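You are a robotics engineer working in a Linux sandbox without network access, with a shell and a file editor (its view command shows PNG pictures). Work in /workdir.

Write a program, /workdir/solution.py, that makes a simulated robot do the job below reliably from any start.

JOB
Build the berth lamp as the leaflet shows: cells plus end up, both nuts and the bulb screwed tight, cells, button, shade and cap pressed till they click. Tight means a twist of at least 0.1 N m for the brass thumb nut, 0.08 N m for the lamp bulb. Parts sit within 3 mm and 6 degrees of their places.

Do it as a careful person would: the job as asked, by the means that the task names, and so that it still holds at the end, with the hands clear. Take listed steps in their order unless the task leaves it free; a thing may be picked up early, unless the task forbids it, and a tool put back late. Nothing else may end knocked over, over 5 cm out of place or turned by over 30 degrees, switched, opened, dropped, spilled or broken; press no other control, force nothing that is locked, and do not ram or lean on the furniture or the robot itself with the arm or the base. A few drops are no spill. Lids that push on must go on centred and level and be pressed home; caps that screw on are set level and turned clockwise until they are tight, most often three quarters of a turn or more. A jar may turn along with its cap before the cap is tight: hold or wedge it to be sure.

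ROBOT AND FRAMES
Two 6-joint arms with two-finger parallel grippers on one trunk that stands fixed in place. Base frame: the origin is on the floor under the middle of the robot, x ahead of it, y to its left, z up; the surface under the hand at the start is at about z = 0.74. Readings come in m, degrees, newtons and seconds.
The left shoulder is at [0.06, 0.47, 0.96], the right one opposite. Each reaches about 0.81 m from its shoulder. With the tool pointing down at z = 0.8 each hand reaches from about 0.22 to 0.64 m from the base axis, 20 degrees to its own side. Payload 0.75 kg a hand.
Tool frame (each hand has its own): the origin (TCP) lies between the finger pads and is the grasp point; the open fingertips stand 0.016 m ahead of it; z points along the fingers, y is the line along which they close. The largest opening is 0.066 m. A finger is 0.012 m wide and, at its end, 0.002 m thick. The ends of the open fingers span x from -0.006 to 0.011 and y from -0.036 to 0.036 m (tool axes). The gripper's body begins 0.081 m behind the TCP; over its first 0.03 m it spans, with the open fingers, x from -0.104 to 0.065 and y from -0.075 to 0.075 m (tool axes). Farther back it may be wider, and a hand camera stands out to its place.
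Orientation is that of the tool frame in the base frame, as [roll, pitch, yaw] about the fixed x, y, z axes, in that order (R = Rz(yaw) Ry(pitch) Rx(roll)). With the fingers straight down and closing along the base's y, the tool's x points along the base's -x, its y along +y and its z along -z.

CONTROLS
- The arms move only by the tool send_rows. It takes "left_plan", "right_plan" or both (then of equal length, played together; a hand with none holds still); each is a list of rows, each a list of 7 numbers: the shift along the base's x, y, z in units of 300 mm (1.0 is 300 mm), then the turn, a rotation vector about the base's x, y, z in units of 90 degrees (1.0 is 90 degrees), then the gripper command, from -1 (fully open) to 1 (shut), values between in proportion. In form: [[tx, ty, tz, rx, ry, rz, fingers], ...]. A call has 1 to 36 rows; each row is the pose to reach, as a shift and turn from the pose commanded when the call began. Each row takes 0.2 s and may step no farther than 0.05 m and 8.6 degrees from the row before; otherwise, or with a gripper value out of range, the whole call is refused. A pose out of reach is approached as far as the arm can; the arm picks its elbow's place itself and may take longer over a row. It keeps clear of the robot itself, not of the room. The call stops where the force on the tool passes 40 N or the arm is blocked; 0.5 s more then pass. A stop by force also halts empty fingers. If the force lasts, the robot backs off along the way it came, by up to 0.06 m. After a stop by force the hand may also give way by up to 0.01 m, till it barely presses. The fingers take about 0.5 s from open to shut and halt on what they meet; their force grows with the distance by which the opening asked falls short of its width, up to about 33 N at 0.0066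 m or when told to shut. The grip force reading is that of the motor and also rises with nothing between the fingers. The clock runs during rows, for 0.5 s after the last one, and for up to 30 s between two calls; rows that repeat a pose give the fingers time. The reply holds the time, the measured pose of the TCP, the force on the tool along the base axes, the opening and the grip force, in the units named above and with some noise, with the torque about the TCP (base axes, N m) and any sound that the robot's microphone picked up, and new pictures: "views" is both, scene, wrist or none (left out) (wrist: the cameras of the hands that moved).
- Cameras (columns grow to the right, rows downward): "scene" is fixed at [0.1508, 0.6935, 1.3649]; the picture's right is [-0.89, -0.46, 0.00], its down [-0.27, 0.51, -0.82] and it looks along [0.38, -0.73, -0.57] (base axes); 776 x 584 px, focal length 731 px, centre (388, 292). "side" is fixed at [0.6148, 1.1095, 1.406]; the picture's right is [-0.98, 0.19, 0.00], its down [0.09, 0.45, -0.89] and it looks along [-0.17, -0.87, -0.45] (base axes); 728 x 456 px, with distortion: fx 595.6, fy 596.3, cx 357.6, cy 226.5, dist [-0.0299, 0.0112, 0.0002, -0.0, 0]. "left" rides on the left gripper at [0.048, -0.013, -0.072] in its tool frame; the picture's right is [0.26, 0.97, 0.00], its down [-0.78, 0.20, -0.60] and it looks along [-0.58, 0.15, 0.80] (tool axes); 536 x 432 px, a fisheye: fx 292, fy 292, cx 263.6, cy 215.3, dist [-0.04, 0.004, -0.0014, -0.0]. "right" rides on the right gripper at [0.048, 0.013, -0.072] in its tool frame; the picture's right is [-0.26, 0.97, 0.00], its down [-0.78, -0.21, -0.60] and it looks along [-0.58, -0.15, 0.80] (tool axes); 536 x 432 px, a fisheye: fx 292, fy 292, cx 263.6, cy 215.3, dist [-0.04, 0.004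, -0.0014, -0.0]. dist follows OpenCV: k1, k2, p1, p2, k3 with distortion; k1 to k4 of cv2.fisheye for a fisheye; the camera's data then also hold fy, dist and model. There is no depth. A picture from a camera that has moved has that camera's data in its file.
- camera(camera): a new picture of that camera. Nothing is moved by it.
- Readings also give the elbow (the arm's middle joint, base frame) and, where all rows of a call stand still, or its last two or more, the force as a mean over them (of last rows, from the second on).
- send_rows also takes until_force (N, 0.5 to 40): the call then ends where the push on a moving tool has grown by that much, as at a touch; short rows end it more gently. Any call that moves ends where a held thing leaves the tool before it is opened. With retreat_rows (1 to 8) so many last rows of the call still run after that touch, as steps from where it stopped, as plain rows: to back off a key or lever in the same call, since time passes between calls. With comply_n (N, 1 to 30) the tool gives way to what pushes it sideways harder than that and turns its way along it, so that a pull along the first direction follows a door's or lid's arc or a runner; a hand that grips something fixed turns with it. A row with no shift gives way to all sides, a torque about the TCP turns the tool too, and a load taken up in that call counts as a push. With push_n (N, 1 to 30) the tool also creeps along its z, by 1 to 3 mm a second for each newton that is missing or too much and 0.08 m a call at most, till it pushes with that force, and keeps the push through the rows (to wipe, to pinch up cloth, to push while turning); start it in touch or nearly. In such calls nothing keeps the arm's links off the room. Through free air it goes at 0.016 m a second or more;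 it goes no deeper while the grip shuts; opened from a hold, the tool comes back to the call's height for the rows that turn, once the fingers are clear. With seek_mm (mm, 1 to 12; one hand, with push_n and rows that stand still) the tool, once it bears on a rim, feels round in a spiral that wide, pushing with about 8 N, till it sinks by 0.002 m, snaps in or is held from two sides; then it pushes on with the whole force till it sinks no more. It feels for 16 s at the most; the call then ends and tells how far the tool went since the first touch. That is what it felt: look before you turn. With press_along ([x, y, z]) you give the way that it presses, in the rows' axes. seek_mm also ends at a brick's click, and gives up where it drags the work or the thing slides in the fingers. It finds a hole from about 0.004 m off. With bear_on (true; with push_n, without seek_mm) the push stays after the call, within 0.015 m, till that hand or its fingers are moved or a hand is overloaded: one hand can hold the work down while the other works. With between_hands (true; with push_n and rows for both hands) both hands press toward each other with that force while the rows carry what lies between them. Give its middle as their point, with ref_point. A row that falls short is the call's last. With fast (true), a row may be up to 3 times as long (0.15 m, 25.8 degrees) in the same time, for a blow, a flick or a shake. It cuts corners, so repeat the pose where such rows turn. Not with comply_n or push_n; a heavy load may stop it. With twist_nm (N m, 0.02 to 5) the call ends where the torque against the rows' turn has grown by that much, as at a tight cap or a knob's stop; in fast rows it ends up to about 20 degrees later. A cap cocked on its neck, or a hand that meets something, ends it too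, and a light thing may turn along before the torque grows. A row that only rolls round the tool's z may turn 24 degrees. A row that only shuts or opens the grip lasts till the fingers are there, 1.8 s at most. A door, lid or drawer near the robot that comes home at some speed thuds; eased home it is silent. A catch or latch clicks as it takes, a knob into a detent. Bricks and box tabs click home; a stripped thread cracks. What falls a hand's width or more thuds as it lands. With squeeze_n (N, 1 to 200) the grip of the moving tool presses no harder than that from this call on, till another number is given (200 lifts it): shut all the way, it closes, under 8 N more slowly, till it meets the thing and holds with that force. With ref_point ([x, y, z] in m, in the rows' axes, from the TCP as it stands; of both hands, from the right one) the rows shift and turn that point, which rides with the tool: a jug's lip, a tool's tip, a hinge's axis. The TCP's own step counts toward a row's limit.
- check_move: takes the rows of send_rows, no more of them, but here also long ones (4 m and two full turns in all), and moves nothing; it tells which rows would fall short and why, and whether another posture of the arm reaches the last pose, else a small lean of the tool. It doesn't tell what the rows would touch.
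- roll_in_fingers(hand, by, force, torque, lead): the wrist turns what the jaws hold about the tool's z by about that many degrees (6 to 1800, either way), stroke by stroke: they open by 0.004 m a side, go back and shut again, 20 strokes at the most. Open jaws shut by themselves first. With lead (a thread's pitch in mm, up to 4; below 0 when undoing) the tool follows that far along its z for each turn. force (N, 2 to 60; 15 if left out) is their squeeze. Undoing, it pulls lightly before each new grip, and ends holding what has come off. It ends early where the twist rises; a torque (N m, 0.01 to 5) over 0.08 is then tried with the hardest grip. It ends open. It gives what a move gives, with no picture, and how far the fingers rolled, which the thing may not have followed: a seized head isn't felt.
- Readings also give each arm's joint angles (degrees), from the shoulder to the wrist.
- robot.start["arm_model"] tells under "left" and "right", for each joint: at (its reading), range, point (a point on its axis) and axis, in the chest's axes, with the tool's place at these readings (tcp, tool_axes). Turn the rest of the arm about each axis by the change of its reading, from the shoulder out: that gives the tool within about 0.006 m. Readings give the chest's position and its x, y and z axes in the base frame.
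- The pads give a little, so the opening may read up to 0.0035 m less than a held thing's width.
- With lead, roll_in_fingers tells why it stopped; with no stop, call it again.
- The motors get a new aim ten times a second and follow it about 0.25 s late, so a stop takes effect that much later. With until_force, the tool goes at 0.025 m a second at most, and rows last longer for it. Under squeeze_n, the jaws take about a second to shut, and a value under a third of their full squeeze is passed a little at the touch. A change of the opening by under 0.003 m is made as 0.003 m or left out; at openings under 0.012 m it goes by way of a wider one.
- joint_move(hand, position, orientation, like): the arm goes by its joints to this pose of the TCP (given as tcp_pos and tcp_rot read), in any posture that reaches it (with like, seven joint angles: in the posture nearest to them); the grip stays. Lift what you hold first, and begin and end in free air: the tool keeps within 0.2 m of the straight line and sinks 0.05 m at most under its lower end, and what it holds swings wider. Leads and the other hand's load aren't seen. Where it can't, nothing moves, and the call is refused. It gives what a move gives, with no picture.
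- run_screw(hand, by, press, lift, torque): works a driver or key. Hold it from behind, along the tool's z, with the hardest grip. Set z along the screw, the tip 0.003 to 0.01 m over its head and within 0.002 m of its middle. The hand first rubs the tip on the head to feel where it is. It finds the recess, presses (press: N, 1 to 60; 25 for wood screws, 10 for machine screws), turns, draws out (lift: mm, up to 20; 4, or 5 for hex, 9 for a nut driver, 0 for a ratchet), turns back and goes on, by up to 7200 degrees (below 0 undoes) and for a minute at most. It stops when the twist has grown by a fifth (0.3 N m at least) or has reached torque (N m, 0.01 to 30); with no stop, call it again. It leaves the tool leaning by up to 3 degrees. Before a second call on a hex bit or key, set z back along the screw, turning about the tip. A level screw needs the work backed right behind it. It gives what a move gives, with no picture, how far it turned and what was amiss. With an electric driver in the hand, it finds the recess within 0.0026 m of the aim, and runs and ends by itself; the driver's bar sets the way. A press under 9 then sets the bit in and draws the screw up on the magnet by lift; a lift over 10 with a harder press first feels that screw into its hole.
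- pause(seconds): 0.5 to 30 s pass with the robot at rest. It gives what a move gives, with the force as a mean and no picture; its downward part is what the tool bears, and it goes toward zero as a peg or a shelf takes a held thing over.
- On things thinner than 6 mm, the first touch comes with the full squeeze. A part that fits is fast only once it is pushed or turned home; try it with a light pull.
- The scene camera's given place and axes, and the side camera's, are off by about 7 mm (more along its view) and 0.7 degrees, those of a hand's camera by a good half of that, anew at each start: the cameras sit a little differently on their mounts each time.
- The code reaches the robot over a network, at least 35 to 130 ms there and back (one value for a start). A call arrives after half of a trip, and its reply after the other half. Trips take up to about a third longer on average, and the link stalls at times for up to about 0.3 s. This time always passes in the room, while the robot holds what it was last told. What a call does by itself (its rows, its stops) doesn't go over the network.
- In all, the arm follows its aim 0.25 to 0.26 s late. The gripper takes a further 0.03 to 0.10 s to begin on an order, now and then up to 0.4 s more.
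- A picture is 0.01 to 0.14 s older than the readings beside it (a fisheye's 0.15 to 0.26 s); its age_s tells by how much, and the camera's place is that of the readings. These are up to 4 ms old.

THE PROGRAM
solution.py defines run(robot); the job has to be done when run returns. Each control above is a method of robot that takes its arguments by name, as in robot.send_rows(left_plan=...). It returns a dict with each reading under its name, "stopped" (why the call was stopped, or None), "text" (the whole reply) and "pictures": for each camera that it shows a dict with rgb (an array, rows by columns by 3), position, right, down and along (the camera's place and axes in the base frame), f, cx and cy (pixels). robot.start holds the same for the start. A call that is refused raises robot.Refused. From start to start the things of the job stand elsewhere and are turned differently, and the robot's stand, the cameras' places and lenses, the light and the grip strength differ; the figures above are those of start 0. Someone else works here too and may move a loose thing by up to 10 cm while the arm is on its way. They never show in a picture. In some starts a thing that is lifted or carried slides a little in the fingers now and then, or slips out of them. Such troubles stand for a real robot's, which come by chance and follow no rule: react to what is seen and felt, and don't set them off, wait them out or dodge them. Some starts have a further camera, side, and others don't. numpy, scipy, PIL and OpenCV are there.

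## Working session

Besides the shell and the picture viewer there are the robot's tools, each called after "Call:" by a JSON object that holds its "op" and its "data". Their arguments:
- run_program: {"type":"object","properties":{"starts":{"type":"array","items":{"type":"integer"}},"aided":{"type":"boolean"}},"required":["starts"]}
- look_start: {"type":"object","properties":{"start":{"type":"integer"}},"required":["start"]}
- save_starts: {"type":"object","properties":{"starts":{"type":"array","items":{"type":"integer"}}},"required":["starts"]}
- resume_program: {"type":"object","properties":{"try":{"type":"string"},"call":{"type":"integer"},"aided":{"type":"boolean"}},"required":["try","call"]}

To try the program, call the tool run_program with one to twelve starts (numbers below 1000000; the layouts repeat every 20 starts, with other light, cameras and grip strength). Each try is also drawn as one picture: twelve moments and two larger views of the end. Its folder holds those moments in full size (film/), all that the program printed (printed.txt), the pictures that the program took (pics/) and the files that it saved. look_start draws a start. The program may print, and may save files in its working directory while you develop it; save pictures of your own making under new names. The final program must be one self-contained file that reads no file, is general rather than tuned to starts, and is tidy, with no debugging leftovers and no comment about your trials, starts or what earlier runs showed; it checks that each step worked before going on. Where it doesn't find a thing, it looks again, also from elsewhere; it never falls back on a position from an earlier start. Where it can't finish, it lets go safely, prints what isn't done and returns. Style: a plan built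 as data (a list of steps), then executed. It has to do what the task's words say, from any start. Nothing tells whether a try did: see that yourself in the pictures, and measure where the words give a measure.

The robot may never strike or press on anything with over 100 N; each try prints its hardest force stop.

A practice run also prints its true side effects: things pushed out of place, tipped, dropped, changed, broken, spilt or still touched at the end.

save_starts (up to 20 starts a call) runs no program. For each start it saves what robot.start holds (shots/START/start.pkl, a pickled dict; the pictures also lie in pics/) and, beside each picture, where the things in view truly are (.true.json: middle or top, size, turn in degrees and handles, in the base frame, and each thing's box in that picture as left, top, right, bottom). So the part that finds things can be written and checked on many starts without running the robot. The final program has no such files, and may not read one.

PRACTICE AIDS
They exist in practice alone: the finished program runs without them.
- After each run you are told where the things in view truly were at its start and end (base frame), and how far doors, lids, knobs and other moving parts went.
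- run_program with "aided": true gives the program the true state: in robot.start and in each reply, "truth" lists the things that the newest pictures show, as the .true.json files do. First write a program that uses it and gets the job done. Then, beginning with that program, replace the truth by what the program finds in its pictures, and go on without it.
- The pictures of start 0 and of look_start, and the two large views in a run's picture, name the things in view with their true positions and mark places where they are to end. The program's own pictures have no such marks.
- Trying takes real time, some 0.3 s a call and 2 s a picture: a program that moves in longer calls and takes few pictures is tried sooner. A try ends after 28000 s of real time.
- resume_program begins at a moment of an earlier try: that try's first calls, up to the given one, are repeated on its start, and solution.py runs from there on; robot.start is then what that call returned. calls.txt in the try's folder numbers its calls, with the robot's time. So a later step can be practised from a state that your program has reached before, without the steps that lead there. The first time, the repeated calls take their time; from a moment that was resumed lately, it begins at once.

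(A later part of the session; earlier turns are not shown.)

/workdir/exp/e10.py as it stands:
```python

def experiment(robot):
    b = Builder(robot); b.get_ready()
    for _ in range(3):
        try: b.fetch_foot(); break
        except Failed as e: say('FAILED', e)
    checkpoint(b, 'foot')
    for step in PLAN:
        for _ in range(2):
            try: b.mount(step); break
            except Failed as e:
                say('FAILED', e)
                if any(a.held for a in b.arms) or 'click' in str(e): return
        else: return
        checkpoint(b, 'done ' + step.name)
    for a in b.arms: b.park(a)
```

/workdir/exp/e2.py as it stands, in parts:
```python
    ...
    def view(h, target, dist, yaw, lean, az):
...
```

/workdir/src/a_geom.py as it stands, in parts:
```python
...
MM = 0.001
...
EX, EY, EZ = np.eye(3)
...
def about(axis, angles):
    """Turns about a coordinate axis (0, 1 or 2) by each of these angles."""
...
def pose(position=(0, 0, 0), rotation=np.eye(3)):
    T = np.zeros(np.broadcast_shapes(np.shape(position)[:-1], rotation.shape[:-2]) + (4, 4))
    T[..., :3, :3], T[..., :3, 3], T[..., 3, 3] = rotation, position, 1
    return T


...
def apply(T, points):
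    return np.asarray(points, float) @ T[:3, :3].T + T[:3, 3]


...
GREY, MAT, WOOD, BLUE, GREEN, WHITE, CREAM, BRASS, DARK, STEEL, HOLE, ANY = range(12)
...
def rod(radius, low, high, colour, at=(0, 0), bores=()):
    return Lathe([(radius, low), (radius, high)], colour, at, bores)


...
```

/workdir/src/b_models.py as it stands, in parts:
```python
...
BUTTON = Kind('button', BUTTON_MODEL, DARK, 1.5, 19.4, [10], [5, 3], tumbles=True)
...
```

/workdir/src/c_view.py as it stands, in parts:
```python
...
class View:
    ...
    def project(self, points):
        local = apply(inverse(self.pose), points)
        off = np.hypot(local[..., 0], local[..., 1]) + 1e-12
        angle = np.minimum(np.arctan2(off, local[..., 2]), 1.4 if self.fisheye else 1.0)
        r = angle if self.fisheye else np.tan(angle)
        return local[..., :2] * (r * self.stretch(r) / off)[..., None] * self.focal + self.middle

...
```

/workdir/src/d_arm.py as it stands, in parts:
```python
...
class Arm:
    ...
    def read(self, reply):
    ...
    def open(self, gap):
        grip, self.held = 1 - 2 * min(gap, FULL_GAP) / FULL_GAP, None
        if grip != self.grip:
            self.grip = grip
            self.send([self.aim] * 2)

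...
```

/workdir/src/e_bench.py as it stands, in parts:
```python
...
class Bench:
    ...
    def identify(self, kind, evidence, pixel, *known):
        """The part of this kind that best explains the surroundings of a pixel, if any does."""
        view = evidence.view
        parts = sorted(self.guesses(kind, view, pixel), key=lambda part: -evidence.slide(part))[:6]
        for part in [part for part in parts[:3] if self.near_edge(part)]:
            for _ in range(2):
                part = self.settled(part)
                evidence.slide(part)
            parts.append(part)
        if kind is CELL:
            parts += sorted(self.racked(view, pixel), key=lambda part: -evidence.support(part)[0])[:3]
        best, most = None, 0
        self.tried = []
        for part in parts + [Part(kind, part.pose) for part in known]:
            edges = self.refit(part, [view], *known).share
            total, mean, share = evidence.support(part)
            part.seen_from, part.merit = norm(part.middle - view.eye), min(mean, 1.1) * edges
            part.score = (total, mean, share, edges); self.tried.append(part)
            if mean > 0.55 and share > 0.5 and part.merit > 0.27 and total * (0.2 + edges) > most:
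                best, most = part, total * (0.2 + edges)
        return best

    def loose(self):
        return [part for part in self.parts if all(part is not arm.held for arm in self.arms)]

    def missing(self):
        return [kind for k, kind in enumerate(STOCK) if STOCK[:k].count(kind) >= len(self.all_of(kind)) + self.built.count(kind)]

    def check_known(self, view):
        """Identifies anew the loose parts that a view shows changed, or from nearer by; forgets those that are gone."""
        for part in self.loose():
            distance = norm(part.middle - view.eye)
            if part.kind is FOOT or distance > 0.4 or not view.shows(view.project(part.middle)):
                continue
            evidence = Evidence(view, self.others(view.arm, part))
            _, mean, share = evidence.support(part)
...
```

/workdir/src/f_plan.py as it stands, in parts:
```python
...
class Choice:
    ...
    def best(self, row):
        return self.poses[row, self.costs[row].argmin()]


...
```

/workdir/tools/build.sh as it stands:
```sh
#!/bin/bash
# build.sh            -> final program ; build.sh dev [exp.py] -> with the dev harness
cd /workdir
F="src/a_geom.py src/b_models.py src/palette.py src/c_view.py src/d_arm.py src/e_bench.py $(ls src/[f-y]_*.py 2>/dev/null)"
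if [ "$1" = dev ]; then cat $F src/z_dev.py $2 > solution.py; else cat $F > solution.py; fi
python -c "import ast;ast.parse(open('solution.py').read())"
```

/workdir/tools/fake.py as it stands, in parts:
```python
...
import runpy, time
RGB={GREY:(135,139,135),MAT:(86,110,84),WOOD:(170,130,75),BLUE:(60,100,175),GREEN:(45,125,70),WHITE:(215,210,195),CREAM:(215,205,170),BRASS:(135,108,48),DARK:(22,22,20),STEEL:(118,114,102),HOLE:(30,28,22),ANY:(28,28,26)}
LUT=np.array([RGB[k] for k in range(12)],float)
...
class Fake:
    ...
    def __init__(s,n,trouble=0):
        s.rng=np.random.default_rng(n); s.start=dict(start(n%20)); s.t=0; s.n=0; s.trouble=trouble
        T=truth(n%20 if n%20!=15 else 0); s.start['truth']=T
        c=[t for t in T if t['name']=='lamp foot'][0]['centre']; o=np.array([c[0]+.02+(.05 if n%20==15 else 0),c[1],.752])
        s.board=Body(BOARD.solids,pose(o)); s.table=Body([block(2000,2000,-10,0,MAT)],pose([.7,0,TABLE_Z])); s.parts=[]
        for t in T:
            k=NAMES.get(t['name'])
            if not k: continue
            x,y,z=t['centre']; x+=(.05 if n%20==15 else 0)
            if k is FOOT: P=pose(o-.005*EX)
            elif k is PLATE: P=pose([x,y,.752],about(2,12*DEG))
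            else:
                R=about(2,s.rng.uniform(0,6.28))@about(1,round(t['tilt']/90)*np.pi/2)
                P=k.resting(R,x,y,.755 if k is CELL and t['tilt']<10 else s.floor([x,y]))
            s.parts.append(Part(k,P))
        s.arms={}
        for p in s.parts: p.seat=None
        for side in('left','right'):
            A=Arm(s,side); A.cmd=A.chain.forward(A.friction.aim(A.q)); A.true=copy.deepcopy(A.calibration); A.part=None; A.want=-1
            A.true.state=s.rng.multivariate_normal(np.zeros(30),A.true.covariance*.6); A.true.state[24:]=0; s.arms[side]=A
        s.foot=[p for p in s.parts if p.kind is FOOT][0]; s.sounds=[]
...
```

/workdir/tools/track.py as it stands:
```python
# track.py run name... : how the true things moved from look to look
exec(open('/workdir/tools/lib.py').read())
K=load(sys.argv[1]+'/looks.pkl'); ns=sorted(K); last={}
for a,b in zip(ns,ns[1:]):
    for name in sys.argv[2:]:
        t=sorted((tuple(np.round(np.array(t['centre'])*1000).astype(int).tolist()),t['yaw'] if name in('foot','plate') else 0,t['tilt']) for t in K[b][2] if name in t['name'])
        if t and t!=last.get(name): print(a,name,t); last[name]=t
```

View /workdir/out/m.png

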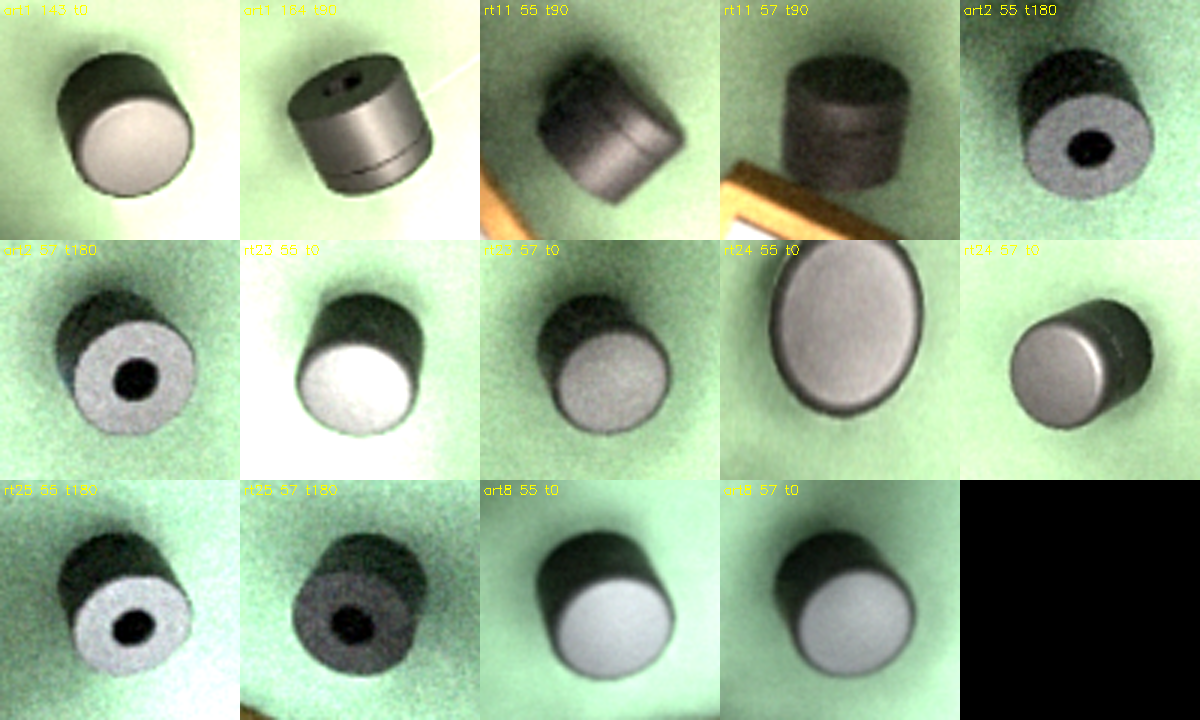

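```bash
cd /workdir && export OPENBLAS_NUM_THREADS=1 && python - <<'E'
def sub(f,a,b,n=1):
    s=open(f).read(); assert a in s,(f,a); open(f,'w').write(s.replace(a,b,n))
f='src/e_bench.py'
sub(f,'''                best, most = part, total * (0.2 + edges)
        return best
''','''                best, most = part, total * (0.2 + edges)
        if best and kind is BUTTON and self.is_reversed(best, view, *known):
            best.pose = best.pose @ pose(BUTTON.height * EZ, about(0, np.pi))
        return best

    def is_reversed(self, button, view, known=None):
        """Whether a fitted button points the wrong way, by the dark hole in its underside or else by what was known."""
        shows_top = (view.eye - button.middle) @ button.pose[:3, 2] > 0
        ring = about(2, np.arange(16) * np.pi / 8) @ EX * MM
        points = np.multiply.outer([1, 2, 5, 6.5], ring) + shows_top * BUTTON.height * EZ
        x, y = np.moveaxis(view.project(apply(button.pose, points)).astype(np.float32), -1, 0)
        middle, around = cv2.remap(view.image, x, y, cv2.INTER_LINEAR).reshape(2, -1).mean(1)
        if known and 0.7 < middle / around < 0.9:
            return button.pose[:3, 2] @ known.pose[:3, 2] < 0
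        return shows_top == (middle < 0.8 * around)
''')
sub(f,'''        self.tried = []
''','')
sub(f,'''            part.score = (total, mean, share, edges); self.tried.append(part)
''','')
sub('tools/fake.py',"for p in s.parts: p.seat=None\n","for p in s.parts:\n            p.seat=None\n            if p.kind is BUTTON: p.solids=[rod(9.6,0,16,DARK,bores=[rod(3.5,0,11,ANY)])]\n")
sub('tools/fake.py',"DARK:(22,22,20)","DARK:(32,33,30)")
sub('tools/fake.py',"ANY:(28,28,26)","ANY:(12,12,11)")
E
tools/build.sh dev exp/e10.py && (python tools/fake.py 2 & python tools/fake.py 3 > out/f3.txt; wait; tail -4 out/f3.txt)
```

```text
[130 196s] far cell seen [0.  0.2 7.5] 0.91 []
[185 279s] middle cell seen [-0.2  0.5  7.8] 0.59 []
[237 358s] near cell seen [-0.2  0.5  8.2] 0.64 []
[268 398s] contact plate seen [ 0.2 -0.8 59.1] 0.88 []
[341 497s] left nut seen [-0.1  0.2 61.3] 0.95 []
[404 588s] right nut seen [ 0.  -0.  61.4] 0.98 []
[456 673s] bulb seen [ 0.2  0.4 64.6] 0.78 []
[554 820s] button seen [-0.3 -1.2 17.7] 0.23 []
[604 897s] shade seen [-0.5 -1.3 17.9] 0.99 []
[648 954s] cap seen [ -0.3   0.7 127.8] 0.99 []
fake time 960, pictures 131, real 72
[499 761s] button seen [ 0.   0.3 16.9] 0.98 []
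[571 868s] shade seen [-0.1 -0.  18. ] 1.00 []
[616 929s] cap seen [ -0.7   0.1 133.2] 0.09 []
fake time 935, pictures 129, real 74
```

Call:
{"op": "run_program", "data": {"starts": [0,1,2], "aided": true}}

```text
start 0: the program ran to its end; ended at 1367 s after 517 calls; force stops 2, the hardest at 40 N; side effects: lamp plate is still touched; lamp bulb is still touched; picture: runs/013_start0/film.png
truly, at the start (base frame, m): contact plate middle [0.593, 0.14, 0.76], turned -78.0 degrees; green cell middle [0.498, 0.324, 0.747], turned -95.0 degrees; green cell middle [0.473, 0.14, 0.78], turned -90.0 degrees; green cell middle [0.375, 0.057, 0.747], turned 47.0 degrees; brass thumb nut middle [0.436, 0.301, 0.749], turned 21.0 degrees; brass thumb nut middle [0.56, 0.246, 0.761], turned -124.0 degrees; lamp bulb middle [0.416, -0.329, 0.752], turned 140.0 degrees; dimmer button middle [0.415, -0.153, 0.748], turned 69.0 degrees; lamp shade middle [0.598, -0.17, 0.815], turned -90.0 degrees; shade cap middle [0.44, -0.256, 0.762], turned 103.0 degrees; lamp foot middle [0.533, -0.02, 0.789], turned -90.0 degrees; lamp parts board middle [0.553, -0.02, 0.753], turned -90.0 degrees
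truly, at the end (base frame, m): contact plate middle [0.399, -0.122, 0.827], turned -74.0 degrees; green cell middle [0.375, -0.126, 0.791], turned 119.0 degrees; green cell middle [0.425, -0.113, 0.794], turned -122.0 degrees; green cell middle [0.4, -0.12, 0.792], turned -75.0 degrees; brass thumb nut middle [0.388, -0.084, 0.835], turned 150.0 degrees; brass thumb nut middle [0.341, -0.098, 0.749], turned 95.0 degrees; lamp bulb middle [0.397, -0.124, 0.856], turned -111.0 degrees; dimmer button middle [0.418, -0.173, 0.748], turned 72.0 degrees; lamp shade middle [0.598, -0.17, 0.815], turned -90.0 degrees; shade cap middle [0.44, -0.256, 0.762], turned 103.0 degrees; lamp foot middle [0.385, -0.124, 0.795], turned -75.0 degrees; lamp parts board middle [0.553, -0.02, 0.753], turned -90.0 degrees; lamp leaflet middle [0.818, 0.002, 0.873], turned -91.0 degrees
[127 235s] far cell seen [-0.   0.2  7.3] 0.87 [(26, 0, 33, 1)]
[173 304s] middle cell seen [ 0.1 -0.1  8.5] 0.80 [(26, -1, 33, 0), (0, 0, 33, 0)]
[250 427s] near cell seen [ 0.1 -0.1  7.6] 0.86 [(26, 0, 33, 0), (0, 0, 33, 0)]
[282 470s] contact plate seen [-0.1 -0.9 58.9] 0.91 [(0, -1, 68, 0)]
[378 909s] left nut seen [-0.6  0.1 59.5] 0.12 [(5, 38, 74, 0)]
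[447 1034s] right nut seen [ 0.   0.1 63.1] 0.14 [(5, 38, 74, 0)]
[513 1358s] bulb seen [ 0.   0.1 63.5] 0.10 [(0, -3, 97, 1)]
[515 1364s] FAILED the right arm was stopped on its way
[517 1367s] FAILED the right arm was stopped on its way

start 1: the program ran to its end; ended at 1503 s after 611 calls; force stops 0; side effects: none; picture: runs/013_start1/film.png
truly, at the start (base frame, m): contact plate middle [0.593, 0.19, 0.76], turned -78.0 degrees; green cell middle [0.526, 0.288, 0.759], turned -2.0 degrees; green cell middle [0.473, 0.19, 0.78], turned -90.0 degrees; green cell middle [0.411, 0.092, 0.747], turned -158.0 degrees; brass thumb nut middle [0.455, 0.366, 0.749], turned 154.0 degrees; brass thumb nut middle [0.659, 0.306, 0.761], turned -163.0 degrees; lamp bulb middle [0.45, -0.226, 0.764], turned 133.0 degrees; dimmer button middle [0.394, -0.165, 0.748], turned 81.0 degrees; lamp shade middle [0.598, -0.12, 0.815], turned -90.0 degrees; shade cap middle [0.463, -0.302, 0.75], turned 94.0 degrees; lamp foot middle [0.533, 0.03, 0.789], turned -90.0 degrees; lamp parts board middle [0.553, 0.03, 0.753], turned -90.0 degrees; red t-shirt middle [0.676, 0.487, 0.784], its own corners (two of the hem, then the upper outer ends) [[0.77, 0.496, 0.743], [0.666, 0.468, 0.742], [0.757, 0.616, 0.752], [0.745, 0.428, 0.741]], the middle of its top edge [0.566, 0.52, 0.745], 12% lying open
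truly, at the end (base frame, m): contact plate middle [0.334, 0.011, 0.808], turned -80.0 degrees; green cell middle [0.308, 0.007, 0.773], turned 90.0 degrees; green cell middle [0.333, 0.011, 0.773], turned -5.0 degrees; green cell middle [0.359, 0.016, 0.773], turned -109.0 degrees; brass thumb nut middle [0.326, 0.05, 0.816], turned -110.0 degrees; lamp bulb middle [0.334, 0.011, 0.836], turned 162.0 degrees; dimmer button middle [0.25, 0.009, 0.765], turned 139.0 degrees; lamp shade middle [0.598, -0.12, 0.815], turned -90.0 degrees; shade cap middle [0.463, -0.302, 0.75], turned 94.0 degrees; lamp foot middle [0.319, 0.009, 0.777], turned -80.0 degrees; lamp parts board middle [0.553, 0.03, 0.753], turned -90.0 degrees
[139 252s] far cell seen [-0.1  0.   8.8] 0.84 [(26, 0, 33, 0)]
[196 336s] middle cell seen [-0.1 -0.1  8.7] 0.76 [(1, 0, 33, 1), (26, 0, 33, 0)]
[273 464s] near cell seen [-0.1  0.1  7.8] 0.80 [(0, 0, 33, 0), (26, 0, 33, 0)]
[316 527s] contact plate seen [ 0.4 -0.7 59.1] 0.92 [(1, -1, 68, 0)]
[381 935s] left nut seen [ 0.2  0.1 62. ] 0.08 [(-6, 42, 76, 0)]
[489 1133s] right nut seen [ 0.1 -0.1 63.5] 0.08 [(-6, 42, 76, 0)]
[566 1427s] bulb seen [ 0.  -0.3 61.9] 0.05 [(0, 3, 96, 0)]
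[611 1503s] FAILED the button did not click

start 2: the program ran to its end; ended at 1758 s after 851 calls; force stops 0; side effects: lamp shade is still touched; picture: runs/013_start2/film.png
truly, at the start (base frame, m): contact plate middle [0.593, 0.19, 0.76], turned -78.0 degrees; green cell middle [0.48, 0.397, 0.747], turned -57.0 degrees; green cell middle [0.41, 0.185, 0.747], turned 3.0 degrees; green cell middle [0.396, 0.139, 0.747], turned -52.0 degrees; brass thumb nut middle [0.474, 0.296, 0.761], turned -70.0 degrees; brass thumb nut middle [0.571, 0.314, 0.761], turned -29.0 degrees; lamp bulb middle [0.545, -0.315, 0.752], turned -8.0 degrees; dimmer button middle [0.39, -0.205, 0.748], turned -180.0 degrees; lamp shade middle [0.598, -0.12, 0.815], turned -90.0 degrees; shade cap middle [0.434, -0.113, 0.762], turned 62.0 degrees; lamp foot middle [0.533, 0.03, 0.789], turned -90.0 degrees; lamp parts board middle [0.553, 0.03, 0.753], turned -90.0 degrees
truly, at the end (base frame, m): contact plate middle [0.323, 0.016, 0.808], turned -86.0 degrees; green cell middle [0.297, 0.014, 0.773], turned 167.0 degrees; green cell middle [0.323, 0.015, 0.773], turned 119.0 degrees; green cell middle [0.349, 0.017, 0.773], turned 91.0 degrees; brass thumb nut middle [0.321, 0.055, 0.816], turned -166.0 degrees; brass thumb nut middle [0.219, -0.001, 0.752], turned 62.0 degrees; lamp bulb middle [0.323, 0.016, 0.831], turned 157.0 degrees; dimmer button middle [0.246, 0.012, 0.766], turned -130.0 degrees; lamp shade middle [0.323, 0.017, 0.829], turned -27.0 degrees; shade cap middle [0.434, -0.113, 0.762], turned 62.0 degrees; lamp foot middle [0.308, 0.015, 0.777], turned -87.0 degrees; lamp parts board middle [0.553, 0.03, 0.753], turned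 -90.0 degrees
[203 314s] far cell seen [0.1 0.  7.5] 0.80 [(26, 0, 33, 0)]
[272 427s] middle cell seen [0.2 0.  8. ] 0.87 [(0, 0, 33, 1), (26, 0, 33, 0)]
[341 545s] near cell seen [ 0.  -0.1  8. ] 0.72 [(0, 0, 33, 0), (26, 0, 33, 0)]
[384 604s] contact plate seen [ 0.5 -0.8 59. ] 0.87 [(1, -1, 68, 0)]
[470 972s] left nut seen [-0.  -0.1 61.8] 0.12 [(-9, 43, 76, 0)]
[549 1125s] right nut seen [-0.1 -0.  60.2] 0.23 [(-9, 43, 76, 0)]
[630 1429s] bulb seen [-0.3  0.2 69. ] 0.55 [(0, 2, 91, 0)]
[764 1639s] button seen [ 0.  0. 17.] 0.78 [(-77, -4, 26, 0)]
[851 1758s] FAILED the shade did not go in
```

```bash
cd /workdir && awk '/taken left nut/,/done left nut/' runs/013_start1/detail.txt | grep -v "load share" | cut -c1-330; export OPENBLAS_NUM_THREADS=1; python tools/track.py runs/013_start1 foot
```

```text
[352 592s] CHECKPOINT taken left nut
[354 596s]    look left share 0.76 [ 33. 197.] [ 45 257] corr [-0.09  0.28  0.05 -0.02 -0.01  0.  ] foot [332.77   8.91 740.04] 0.0
[356 598s]    look left share 0.80 [ 38. 184.] [ 46 230] corr [-0.07  0.07 -0.01 -0.03  0.01 -0.  ] foot [332.9    8.88 740.04] 0.0
[358 601s]    aim True tries 2 [-0.14 -0.    0.   -0.18  0.33 -0.17]
[359 601s]    look left share 0.81 [ 34. 195.] [ 47 236] corr [ 0.03  0.02 -0.04 -0.02 -0.01 -0.  ] foot [332.88   8.89 740.07] 0.0
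[359 601s]    aim True tries 0 [-0.09 -0.01  0.   -0.17  0.24 -0.17]
[360 603s]    sinking [ 0.32 -0.75 72.7 ]
[362 605s]    look left share 0.77 [ 37. 174.] [ 47 228] corr [-0.04  0.01 -0.05 -0.02 -0.   -0.01] foot [332.96   8.91 740.09] 0.0
[362 605s]    sunk left nut [ 0.5  -0.89 72.58]
[362 605s] CHECKPOINT inserted left nut
[363 629s] rolled left tcp [330.01  48.07 838.57] F [ 1.7 -2.9  0.8] gap 47.9 {'fingers rolled': 360.0, 'strokes': 3}
[363 629s]     ['fingers rolled: 360.0', 'strokes: 3']
[364 629s]    look left share 0.61 [ 35. 245.] [ 41 418] corr [-0.56  0.9   0.11 -0.05 -0.11  0.04] foot [333.24   8.69 740.07] -0.2
[364 629s]     [(1, 40, 79, 0)]
[365 679s] rolled left tcp [323.21  50.95 834.91] F [ 2.6 -5.1  1. ] gap 66.1 {'fingers rolled': 360.0, 'strokes': 3}
[365 679s]     ['fingers rolled: 360.0', 'strokes: 3']
[366 679s]    look left share 0.49 [ 11. 212.] [ 11 446] corr [ 0.88  0.16 -0.19  0.01 -0.01 -0.06] foot [332.35   8.49 740.16] 0.1
[366 679s]     [(-2, 41, 78, 0)]
[367 743s] rolled left tcp [328.74  46.23 831.56] F [ 1.4 -2.7  0.3] gap 66.1 {'fingers rolled': 228.0, 'strokes': 3}
[367 743s]     ['fingers rolled: 228.0', 'strokes: 3']
[368 743s]    look left share 0.27 [39. 70.] [ 40 365] corr [ 0.51  0.06  0.02 -0.01  0.02  0.05] foot [332.05   8.45 740.15] 0.1
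[368 743s]     [(-3, 41, 77, 0)]
[369 820s] rolled left tcp [324.77  49.32 831.72] F [ 2.7 -4.2  0.8] gap 66.1 {'fingers rolled': 360.0, 'strokes': 6}
[369 820s]     ['fingers rolled: 360.0', 'strokes: 6']
[370 820s]    look left share 0.56 [  4. 248.] [ 12 441] corr [ 0.46  0.11  0.15  0.02 -0.02 -0.02] foot [331.69   8.38 740.12] 0.5
[370 820s]     [(-2, 41, 77, 0)]
[371 849s] rolled left tcp [323.72  50.21 831.79] F [1.  0.5 1.4] gap 17.3 {'stopped': 'the arm has no room for the strokes', 'fingers rolled': 34.0, 'strokes': 4}
[371 849s]     ['fingers rolled: 34.0', 'strokes: 4', 'stopped: the arm has no room for the strokes']
[372 849s]    look left share 0.37 [64. 79.] [ 69 313] corr [ 0.67  0.27 -0.76 -0.02  0.05  0.05] foot [331.21   8.18 740.17] 0.5
[372 849s]     [(-3, 41, 76, 0)]
[373 874s] rolled left tcp [323.63  49.86 830.69] F [ 2.7 -3.   1.3] gap 17.1 {'stopped': 'the arm has no room for the strokes', 'fingers rolled': 3.0, 'strokes': 3}
[373 874s]     ['fingers rolled: 3.0', 'strokes: 3', 'stopped: the arm has no room for the strokes']
[374 874s]    look left share 0.37 [40. 85.] [ 40 296] corr [ 0.21 -0.31  0.3  -0.03 -0.01  0.01] foot [331.08   8.41 740.12] 0.5
[374 874s]     [(-4, 41, 76, 0)]
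[375 909s] rolled left tcp [323.85  46.42 831.24] F [ 3.4 -4.1 -0.3] gap 16.6 {'stopped': 'the arm has no room for the strokes', 'fingers rolled': 173.0, 'strokes': 5}
[375 909s]     ['fingers rolled: 173.0', 'strokes: 5', 'stopped: the arm has no room for the strokes']
[376 909s]    look left share 0.27 [54. 47.] [ 66 310] corr [-0.12  0.2  -0.13 -0.01  0.02 -0.04] foot [331.13   8.2  740.12] 0.7
[376 909s]     [(-5, 41, 76, 0)]
[377 932s] rolled left tcp [321.88  47.95 830.95] F [ 1.6 -0.7 -0.2] gap 16.9 {'stopped': 'the arm has no room for the strokes', 'fingers rolled': 3.0, 'strokes': 3}
[377 932s]     ['fingers rolled: 3.0', 'strokes: 3', 'stopped: the arm has no room for the strokes']
[378 932s]    look left share 0.29 [68. 45.] [ 72 323] corr [-0.04 -0.03 -0.12 -0.02  0.03  0.01] foot [331.07   8.22 740.12] 0.7
[378 932s]     [(-6, 42, 76, 0)]
[381 935s]    look left share 0.40 [139.  83.] [144 414] corr [ 0.11  0.09 -0.06  0.03 -0.    0.03] foot [330.85   8.16 740.13] 0.6
[381 935s] left nut seen [ 0.2  0.1 62. ] 0.08 [(-6, 42, 76, 0)]
[381 935s] CHECKPOINT done left nut
4 foot [((533, 30, 789), -90.0, 0)]
53 foot [((316, 8, 777), -90.0, 0)]
170 foot [((316, 7, 777), -90.0, 0)]
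362 foot [((317, 6, 777), -91.0, 0)]
364 foot [((315, 5, 777), -88.0, 0)]
366 foot [((311, 5, 777), -85.0, 0)]
368 foot [((314, 4, 777), -87.0, 0)]
370 foot [((312, 3, 777), -86.0, 0)]
372 foot [((313, 5, 777), -84.0, 0)]
374 foot [((310, 6, 777), -82.0, 0)]
561 foot [((319, 8, 777), -80.0, 0)]
```

```bash
cd /workdir && for s in 0 2; do awk '/taken left nut/,/done bulb/' runs/013_start$s/detail.txt | grep "rolled left\|rolled right\|\[(\|sunk\|sinking\|taken" | grep -v "\['fing" | sed -e "s/F \[[^]]*\]//; s/'fingers rolled'/r/; s/'stopped'://" | cut -c1-130 | paste -sd' ' | sed -e 's/\[[0-9]* [0-9]*s\] rolled/\n&/g; s/\[[0-9]* [0-9]*s\] CHECK/\n&/g' | sed -e 's/ \[[0-9]* [0-9]*s\] */ /g' | cut -c1-230; echo; done
```

```text
[328 548s] CHECKPOINT taken left nut sinking [ 0.32  0.11 70.94] sinking [ 0.53 -0.11 66.2 ] sunk left nut [ 0.47 -0.38 65.19] 
[362 656s] rolled left tcp [330.37  50.14 829.35]  gap 47.8 {r: 360.0, 'strokes': 6} [(0, 40, 78, 0)] 
[364 695s] rolled left tcp [331.54  50.76 828.63]  gap 65.5 {r: 360.0, 'strokes': 3} [(1, 40, 77, 0)] 
[366 732s] rolled left tcp [331.1   51.   827.74]  gap 28.0 {r: 360.0, 'strokes': 4} [(1, 40, 77, 0)] 
[368 774s] rolled left tcp [331.78  50.98 827.52]  gap 28.0 {r: 360.0, 'strokes': 4} [(1, 39, 76, 0)] 
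[370 814s] rolled left tcp [332.07  51.19 827.24]  gap 27.0 {r: 360.0, 'strokes': 4} [(1, 39, 75, 0)] 
[372 870s] rolled left tcp [333.74  53.69 827.04]  gap 65.5 {r: 360.0, 'strokes': 4} [(1, 40, 74, 0)] 
[374 906s] rolled left tcp [331.91  55.95 827.14]  gap 47.0 { 'the twist at the wrist rose to the torque asked for', r: 62.0, 'str [(5, 38, 74, 0)] left nut seen [-0.6  0.1 59.5] 0.12 [(5, 38, 74, 0)] 
[415 975s] CHECKPOINT taken right nut sinking [ 0.41 -0.4  72.74] sunk right nut [ 1.37 -0.65 73.06] 
[429 1015s] rolled left tcp [332.85 -33.57 839.52]  gap 0.0 { 'the grip shut on nothing', r: 250.0, 'strokes': 2} [(5, 38, 74, 0)] 
[431 1018s] rolled left tcp [332.86 -33.36 839.43]  gap 0.0 { 'the jaws are shut, and hold nothing', r: 0.0, 'strokes': 0} [(5, 38, 74, 0)] 
[433 1020s] rolled left tcp [332.99 -33.51 839.67]  gap 0.0 { 'the jaws are shut, and hold nothing', r: 0.0, 'strokes': 0} [(5, 38, 74, 0)] 
[435 1022s] rolled left tcp [333.11 -33.6  840.06]  gap 0.0 { 'the jaws are shut, and hold nothing', r: 0.0, 'strokes': 0} [(5, 38, 74, 0)] 
[437 1024s] rolled left tcp [333.11 -33.74 840.11]  gap 0.0 { 'the jaws are shut, and hold nothing', r: 0.0, 'strokes': 0} [(5, 38, 74, 0)] 
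[439 1027s] rolled left tcp [333.17 -33.83 840.11]  gap 0.0 { 'the jaws are shut, and hold nothing', r: 0.0, 'strokes': 0} [(5, 38, 74, 0)] 
[441 1029s] rolled left tcp [333.27 -33.84 840.21]  gap 0.0 { 'the jaws are shut, and hold nothing', r: 0.0, 'strokes': 0} [(5, 38, 74, 0)] 
[443 1031s] rolled left tcp [333.25 -33.95 840.19]  gap 0.0 { 'the jaws are shut, and hold nothing', r: 0.0, 'strokes': 0} [(5, 38, 74, 0)] right nut seen [ 0.   0.1 63.1] 0.14 [(5, 38, 74, 0)] 
[483 1103s] CHECKPOINT taken bulb sinking [ 0.34 -0.43 74.17] sinking [ 0.14  0.51 71.06] sunk bulb [ 0.54 -0.63 71.11] 
[495 1156s] rolled right tcp [332.     3.92 846.33]  gap 24.0 { 'the arm has no room for the strokes', r: 43.0, 'strokes': 4} [(-1, -3, 97, 0)] 
[497 1192s] rolled right tcp [332.61  -0.24 839.99]  gap 24.0 { 'the arm has no room for the strokes', r: 3.0, 'strokes': 3} [(0, -2, 97, 0)] 
[499 1266s] rolled right tcp [326.52   8.2  820.68]  gap 65.0 {r: 91.0, 'strokes': 4} [(-1, -5, 97, 0)] 
[501 1301s] rolled right tcp [332.9    4.74 824.32]  gap 20.3 { 'the grip shut on nothing', r: 2.0, 'strokes': 2} [(0, -5, 97, 0)] 
[503 1303s] rolled right tcp [332.65   4.85 824.23]  gap 20.0 { 'the jaws are shut, and hold nothing', r: 0.0, 'strokes': 0} [(0, -5, 97, 1)] 
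[505 1305s] rolled right tcp [332.56   5.01 824.26]  gap 20.0 { 'the jaws are shut, and hold nothing', r: 0.0, 'strokes': 0} [(0, -5, 97, 1)] 
[507 1340s] rolled right tcp [333.16   2.42 820.26]  gap 19.5 { 'the grip shut on nothing', r: 2.0, 'strokes': 2} [(0, -5, 97, 1)] 
[509 1354s] rolled right tcp [332.45   2.96 819.9 ]  gap 19.8 { 'the grip shut on nothing', r: 0.0, 'strokes': 0} [(0, -5, 97, 1)] bulb seen [ 0.   0.1 63.5] 0.10 [(0, -3, 97, 1)]


[418 659s] CHECKPOINT taken left nut sinking [-0.31  0.83 70.47] sinking [ 0.11  0.66 64.89] sunk left nut [ 0.36 -0.59 64.7 ] 
[452 746s] rolled left tcp [333.11  56.92 827.79]  gap 48.5 {r: 360.0, 'strokes': 5} [(0, 40, 78, 0)] 
[454 774s] rolled left tcp [330.04  56.71 828.53]  gap 28.0 {r: 360.0, 'strokes': 3} [(0, 40, 77, 0)] 
[456 842s] rolled left tcp [330.05  56.72 829.64]  gap 48.0 {r: 242.0, 'strokes': 7} [(-1, 40, 77, 0)] 
[458 894s] rolled left tcp [333.39  55.02 832.81]  gap 65.3 { 'the force on the tool changed by as much as was asked; the commande [(0, 40, 76, 0)] 
[460 948s] rolled left tcp [338.65  50.61 832.14]  gap 64.8 { 'the force on the tool changed by as much as was asked; the commande [(-7, 42, 76, 0)] 
[462 964s] rolled left tcp [340.25  51.55 831.75]  gap 0.0 { 'the grip shut on nothing', r: 8.0, 'strokes': 1} [(-9, 43, 76, 0)] 
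[464 966s] rolled left tcp [339.95  51.93 831.43]  gap 0.0 { 'the jaws are shut, and hold nothing', r: 0.0, 'strokes': 0} [(-9, 43, 76, 0)] 
[466 968s] rolled left tcp [339.81  52.   831.48]  gap 0.0 { 'the jaws are shut, and hold nothing', r: 0.0, 'strokes': 0} [(-9, 43, 76, 0)] left nut seen [-0.  -0.1 61.8] 0.12 [(-9, 43, 76, 0)] 
[508 1039s] CHECKPOINT taken right nut sinking [ 0.17 -0.37 72.93] sunk right nut [ 0.99 -1.35 73.05] 
[531 1106s] rolled left tcp [336.69 -23.83 837.51]  gap 0.0 { 'the grip shut on nothing', r: 260.0, 'strokes': 2} [(-9, 43, 76, 0)] 
[533 1108s] rolled left tcp [336.55 -24.48 837.6 ]  gap 0.0 { 'the jaws are shut, and hold nothing', r: 0.0, 'strokes': 0} [(-9, 43, 76, 0)] 
[535 1110s] rolled left tcp [336.44 -24.5  837.58]  gap 0.0 { 'the jaws are shut, and hold nothing', r: 0.0, 'strokes': 0} [(-9, 43, 76, 0)] 
[537 1113s] rolled left tcp [336.39 -24.46 837.57]  gap 0.0 { 'the jaws are shut, and hold nothing', r: 0.0, 'strokes': 0} [(-9, 43, 76, 0)] 
[539 1115s] rolled left tcp [336.45 -24.65 837.57]  gap 0.0 { 'the jaws are shut, and hold nothing', r: 0.0, 'strokes': 0} [(-9, 43, 76, 0)] 
[541 1117s] rolled left tcp [336.45 -24.7  837.67]  gap 0.0 { 'the jaws are shut, and hold nothing', r: 0.0, 'strokes': 0} [(-9, 43, 76, 0)] 
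[543 1119s] rolled left tcp [336.45 -24.75 837.66]  gap 0.0 { 'the jaws are shut, and hold nothing', r: 0.0, 'strokes': 0} [(-9, 43, 76, 0)] 
[545 1122s] rolled left tcp [336.48 -24.73 837.69]  gap 0.0 { 'the jaws are shut, and hold nothing', r: 0.0, 'strokes': 0} [(-9, 43, 76, 0)] right nut seen [-0.1 -0.  60.2] 0.23 [(-9, 43, 76, 0)] 
[586 1197s] CHECKPOINT taken bulb sinking [ 2.28  1.83 78.48] sinking [ 0.65 -0.22 72.39] sunk bulb [ 0.79 -0.03 71.86] 
[620 1305s] rolled right tcp [335.28  16.84 849.62]  gap 58.0 {r: 360.0, 'strokes': 6} [(0, 2, 95, 0)] 
[622 1335s] rolled right tcp [335.35  16.43 852.58]  gap 24.0 { 'the arm has no room for the strokes', r: 102.0, 'strokes': 4} [(0, 2, 94, 1)] 
[624 1374s] rolled right tcp [334.5   16.28 851.89]  gap 24.0 { 'the arm has no room for the strokes', r: 220.0, 'strokes': 4} [(0, 4, 93, 1)] 
[626 1426s] rolled right tcp [332.99  16.51 856.04]  gap 57.8 { 'the twist at the wrist rose to the torque asked for', r: 217.0, ' [(0, 2, 91, 0)] bulb seen [-0.3  0.2 69. ] 0.55 [(0, 2, 91, 0)]
```

```bash
cd /workdir && export OPENBLAS_NUM_THREADS=1; awk '/taken button/,0' runs/013_start2/detail.txt | grep -v "   look" | sed -e "s/F \[[^]]*\]//" | cut -c1-140 | grep -v "load share" | head -48; awk '/inserted button/,0' runs/013_start1/detail.txt | cut -c1-120 | tail -14;  grep -B6 "sinking" runs/013_start2/detail.txt | grep "look" | awk '{print $1}' | tr -d '[' | paste -sd' '; ls -la --time-style=full-iso runs/013_start2/state_*.pkl | awk '{print $7,$9}' | sort | sed -n '1p;$p'
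```

```text
[691 1542s] CHECKPOINT taken button
[708 1571s]    aim False tries 12 [ 0.45  0.52  0.    0.08 -0.07 -0.01]
[721 1588s]    aim False tries 12 [ 0.4   0.55  0.    0.1   0.02 -0.14]
[722 1589s]    sinking [ 0.14  0.17 27.27]
[724 1591s]    sunk button [ 0.23  0.28 27.13]
[728 1595s]    aim True tries 2 [-0.24  0.25  0.   -0.02 -0.2   0.05]
[741 1612s]    aim False tries 12 [ 0.33  0.38  0.   -0.22 -0.27 -0.15]
[742 1613s]    sinking [-0.36 -0.21 26.92]
[744 1615s]    sunk button [ 0.39 -0.65 25.93]
[751 1624s]    aim True tries 5 [-0.31  0.15  0.   -0.15 -0.07 -0.1 ]
[752 1624s]    aim True tries 0 [-0.28  0.01  0.   -0.25  0.02 -0.22]
[753 1625s]    sinking [-0.41 -0.63 26.24]
[754 1627s]    sinking [-0.23 -0.38 22.44]
[755 1629s]    sinking [-0.16  0.07 19.89]
[756 1630s]    sinking [-0.2   0.32 18.07]
[758 1632s]    sunk button [-0.31  0.23 17.82]
[758 1632s] CHECKPOINT inserted button
[759 1634s] push 7 right tcp [258.98   9.31 780.2 ]  gap 19.0 {'heard': 'snap'}
[764 1639s] button seen [ 0.  0. 17.] 0.78 [(-77, -4, 26, 0)]
[764 1639s] CHECKPOINT done button
[767 1646s] take shade right cost 0.8 lean 20
[770 1653s]    confirm True [ 0.06 -0.83  0.68  0.09 -0.31  0.02]
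[773 1658s]    aim True tries 1 [ 0.06 -0.48  0.   -0.14 -0.15 -0.18]
[775 1661s] shut on lamp shade right tcp [ 611.37 -122.66  885.8 ]  gap 41.0 {}
[775 1661s]    off [ 0.29 -0.16  1.    0.05 -0.47 -0.12]
[777 1663s] CHECKPOINT taken shade
[784 1679s]    aim True tries 3 [-0.18 -0.09  0.   -0.09  0.55  0.6 ]
[785 1679s]    aim True tries 0 [-0.13 -0.02  0.   -0.11  0.56  0.55]
[786 1680s]    sinking [ 0.89  1.19 25.37]
[788 1682s]    sunk shade [ 1.96  2.72 24.73]
[791 1686s]    aim True tries 1 [-0.26 -0.19  0.   -0.1   0.2   0.56]
[792 1686s]    aim True tries 0 [-0.21 -0.18  0.   -0.1   0.19  0.54]
[793 1687s]    sinking [ 0.    0.25 25.12]
[795 1689s]    sunk shade [ 1.67  2.71 24.52]
[800 1695s]    aim True tries 3 [ 0.03 -0.24  0.   -0.14  0.34 -0.77]
[802 1696s]    aim True tries 1 [ 0.15 -0.27  0.   -0.19  0.26 -0.52]
[803 1698s]    sinking [ 0.76  0.07 25.07]
[805 1700s]    sunk shade [ 1.63  2.66 24.67]
[819 1718s]    aim False tries 12 [ 0.1  -0.11  0.    0.4   1.    0.75]
[832 1734s]    aim False tries 12 [ 0.28 -0.33  0.    0.46  1.41 -0.25]
[833 1736s]    sinking [ 1.63  1.   26.01]
[834 1738s]    sinking [ 2.5   1.81 24.67]
[836 1740s]    sunk shade [ 3.12  2.4  24.71]
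[846 1752s]    aim True tries 8 [-0.14 -0.19  0.   -0.03  0.51  0.66]
[847 1752s]    aim True tries 0 [-0.03 -0.13  0.   -0.02  0.5   0.64]
[848 1754s]    sinking [ 0.24  0.69 25.21]
[850 1756s]    sunk shade [ 1.46  2.37 24.47]
[851 1758s] FAILED the shade did not go in
[591 1471s] CHECKPOINT inserted button
[592 1473s] push 7 right tcp [252.47  11.32 783.96] F [-2.9 -7.2  7.9] gap 18.7 {}
[593 1475s] push 11 right tcp [252.56  11.31 783.96] F [-0.1 -0.8 17.1] gap 18.7 {}
[594 1477s] push 15 right tcp [252.64  11.33 783.87] F [ 2.   2.9 23.4] gap 18.7 {}
[603 1489s]    aim True tries 2 [-0.43 -0.27 -0.   -0.44  0.15 -0.08]
[605 1492s] push 10 right tcp [245.9    9.37 788.85] F [-0.9 -3.2 12.4] gap 0.0 {}
[606 1494s] push 15 right tcp [246.     9.38 788.86] F [-2.9 -6.7 18.7] gap 0.0 {}
[607 1496s] push 20 right tcp [246.1    9.29 788.85] F [-1.  -3.3 24. ] gap 0.0 {}
[608 1498s] push 25 right tcp [246.19   9.29 788.86] F [ 0.   0.7 30.6] gap 0.0 {}
[609 1500s] push 30 right tcp [246.28   9.28 788.86] F [ 0.6  1.7 36.9] gap 0.0 {}
[611 1503s] FAILED the button did not click
[611 1503s] cpu 41.675458214
92 105 122 132 138 146 151 164 175 176 241 245 312 315 358 371 422 435 512 525 590 603 696 709 726 729 746 752 781 785 790 792 797 801 807 820 838 847
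00:04:29.587802576 runs/013_start2/state_470.pkl
23:58:59.315935417 runs/013_start2/state_451.pkl
```

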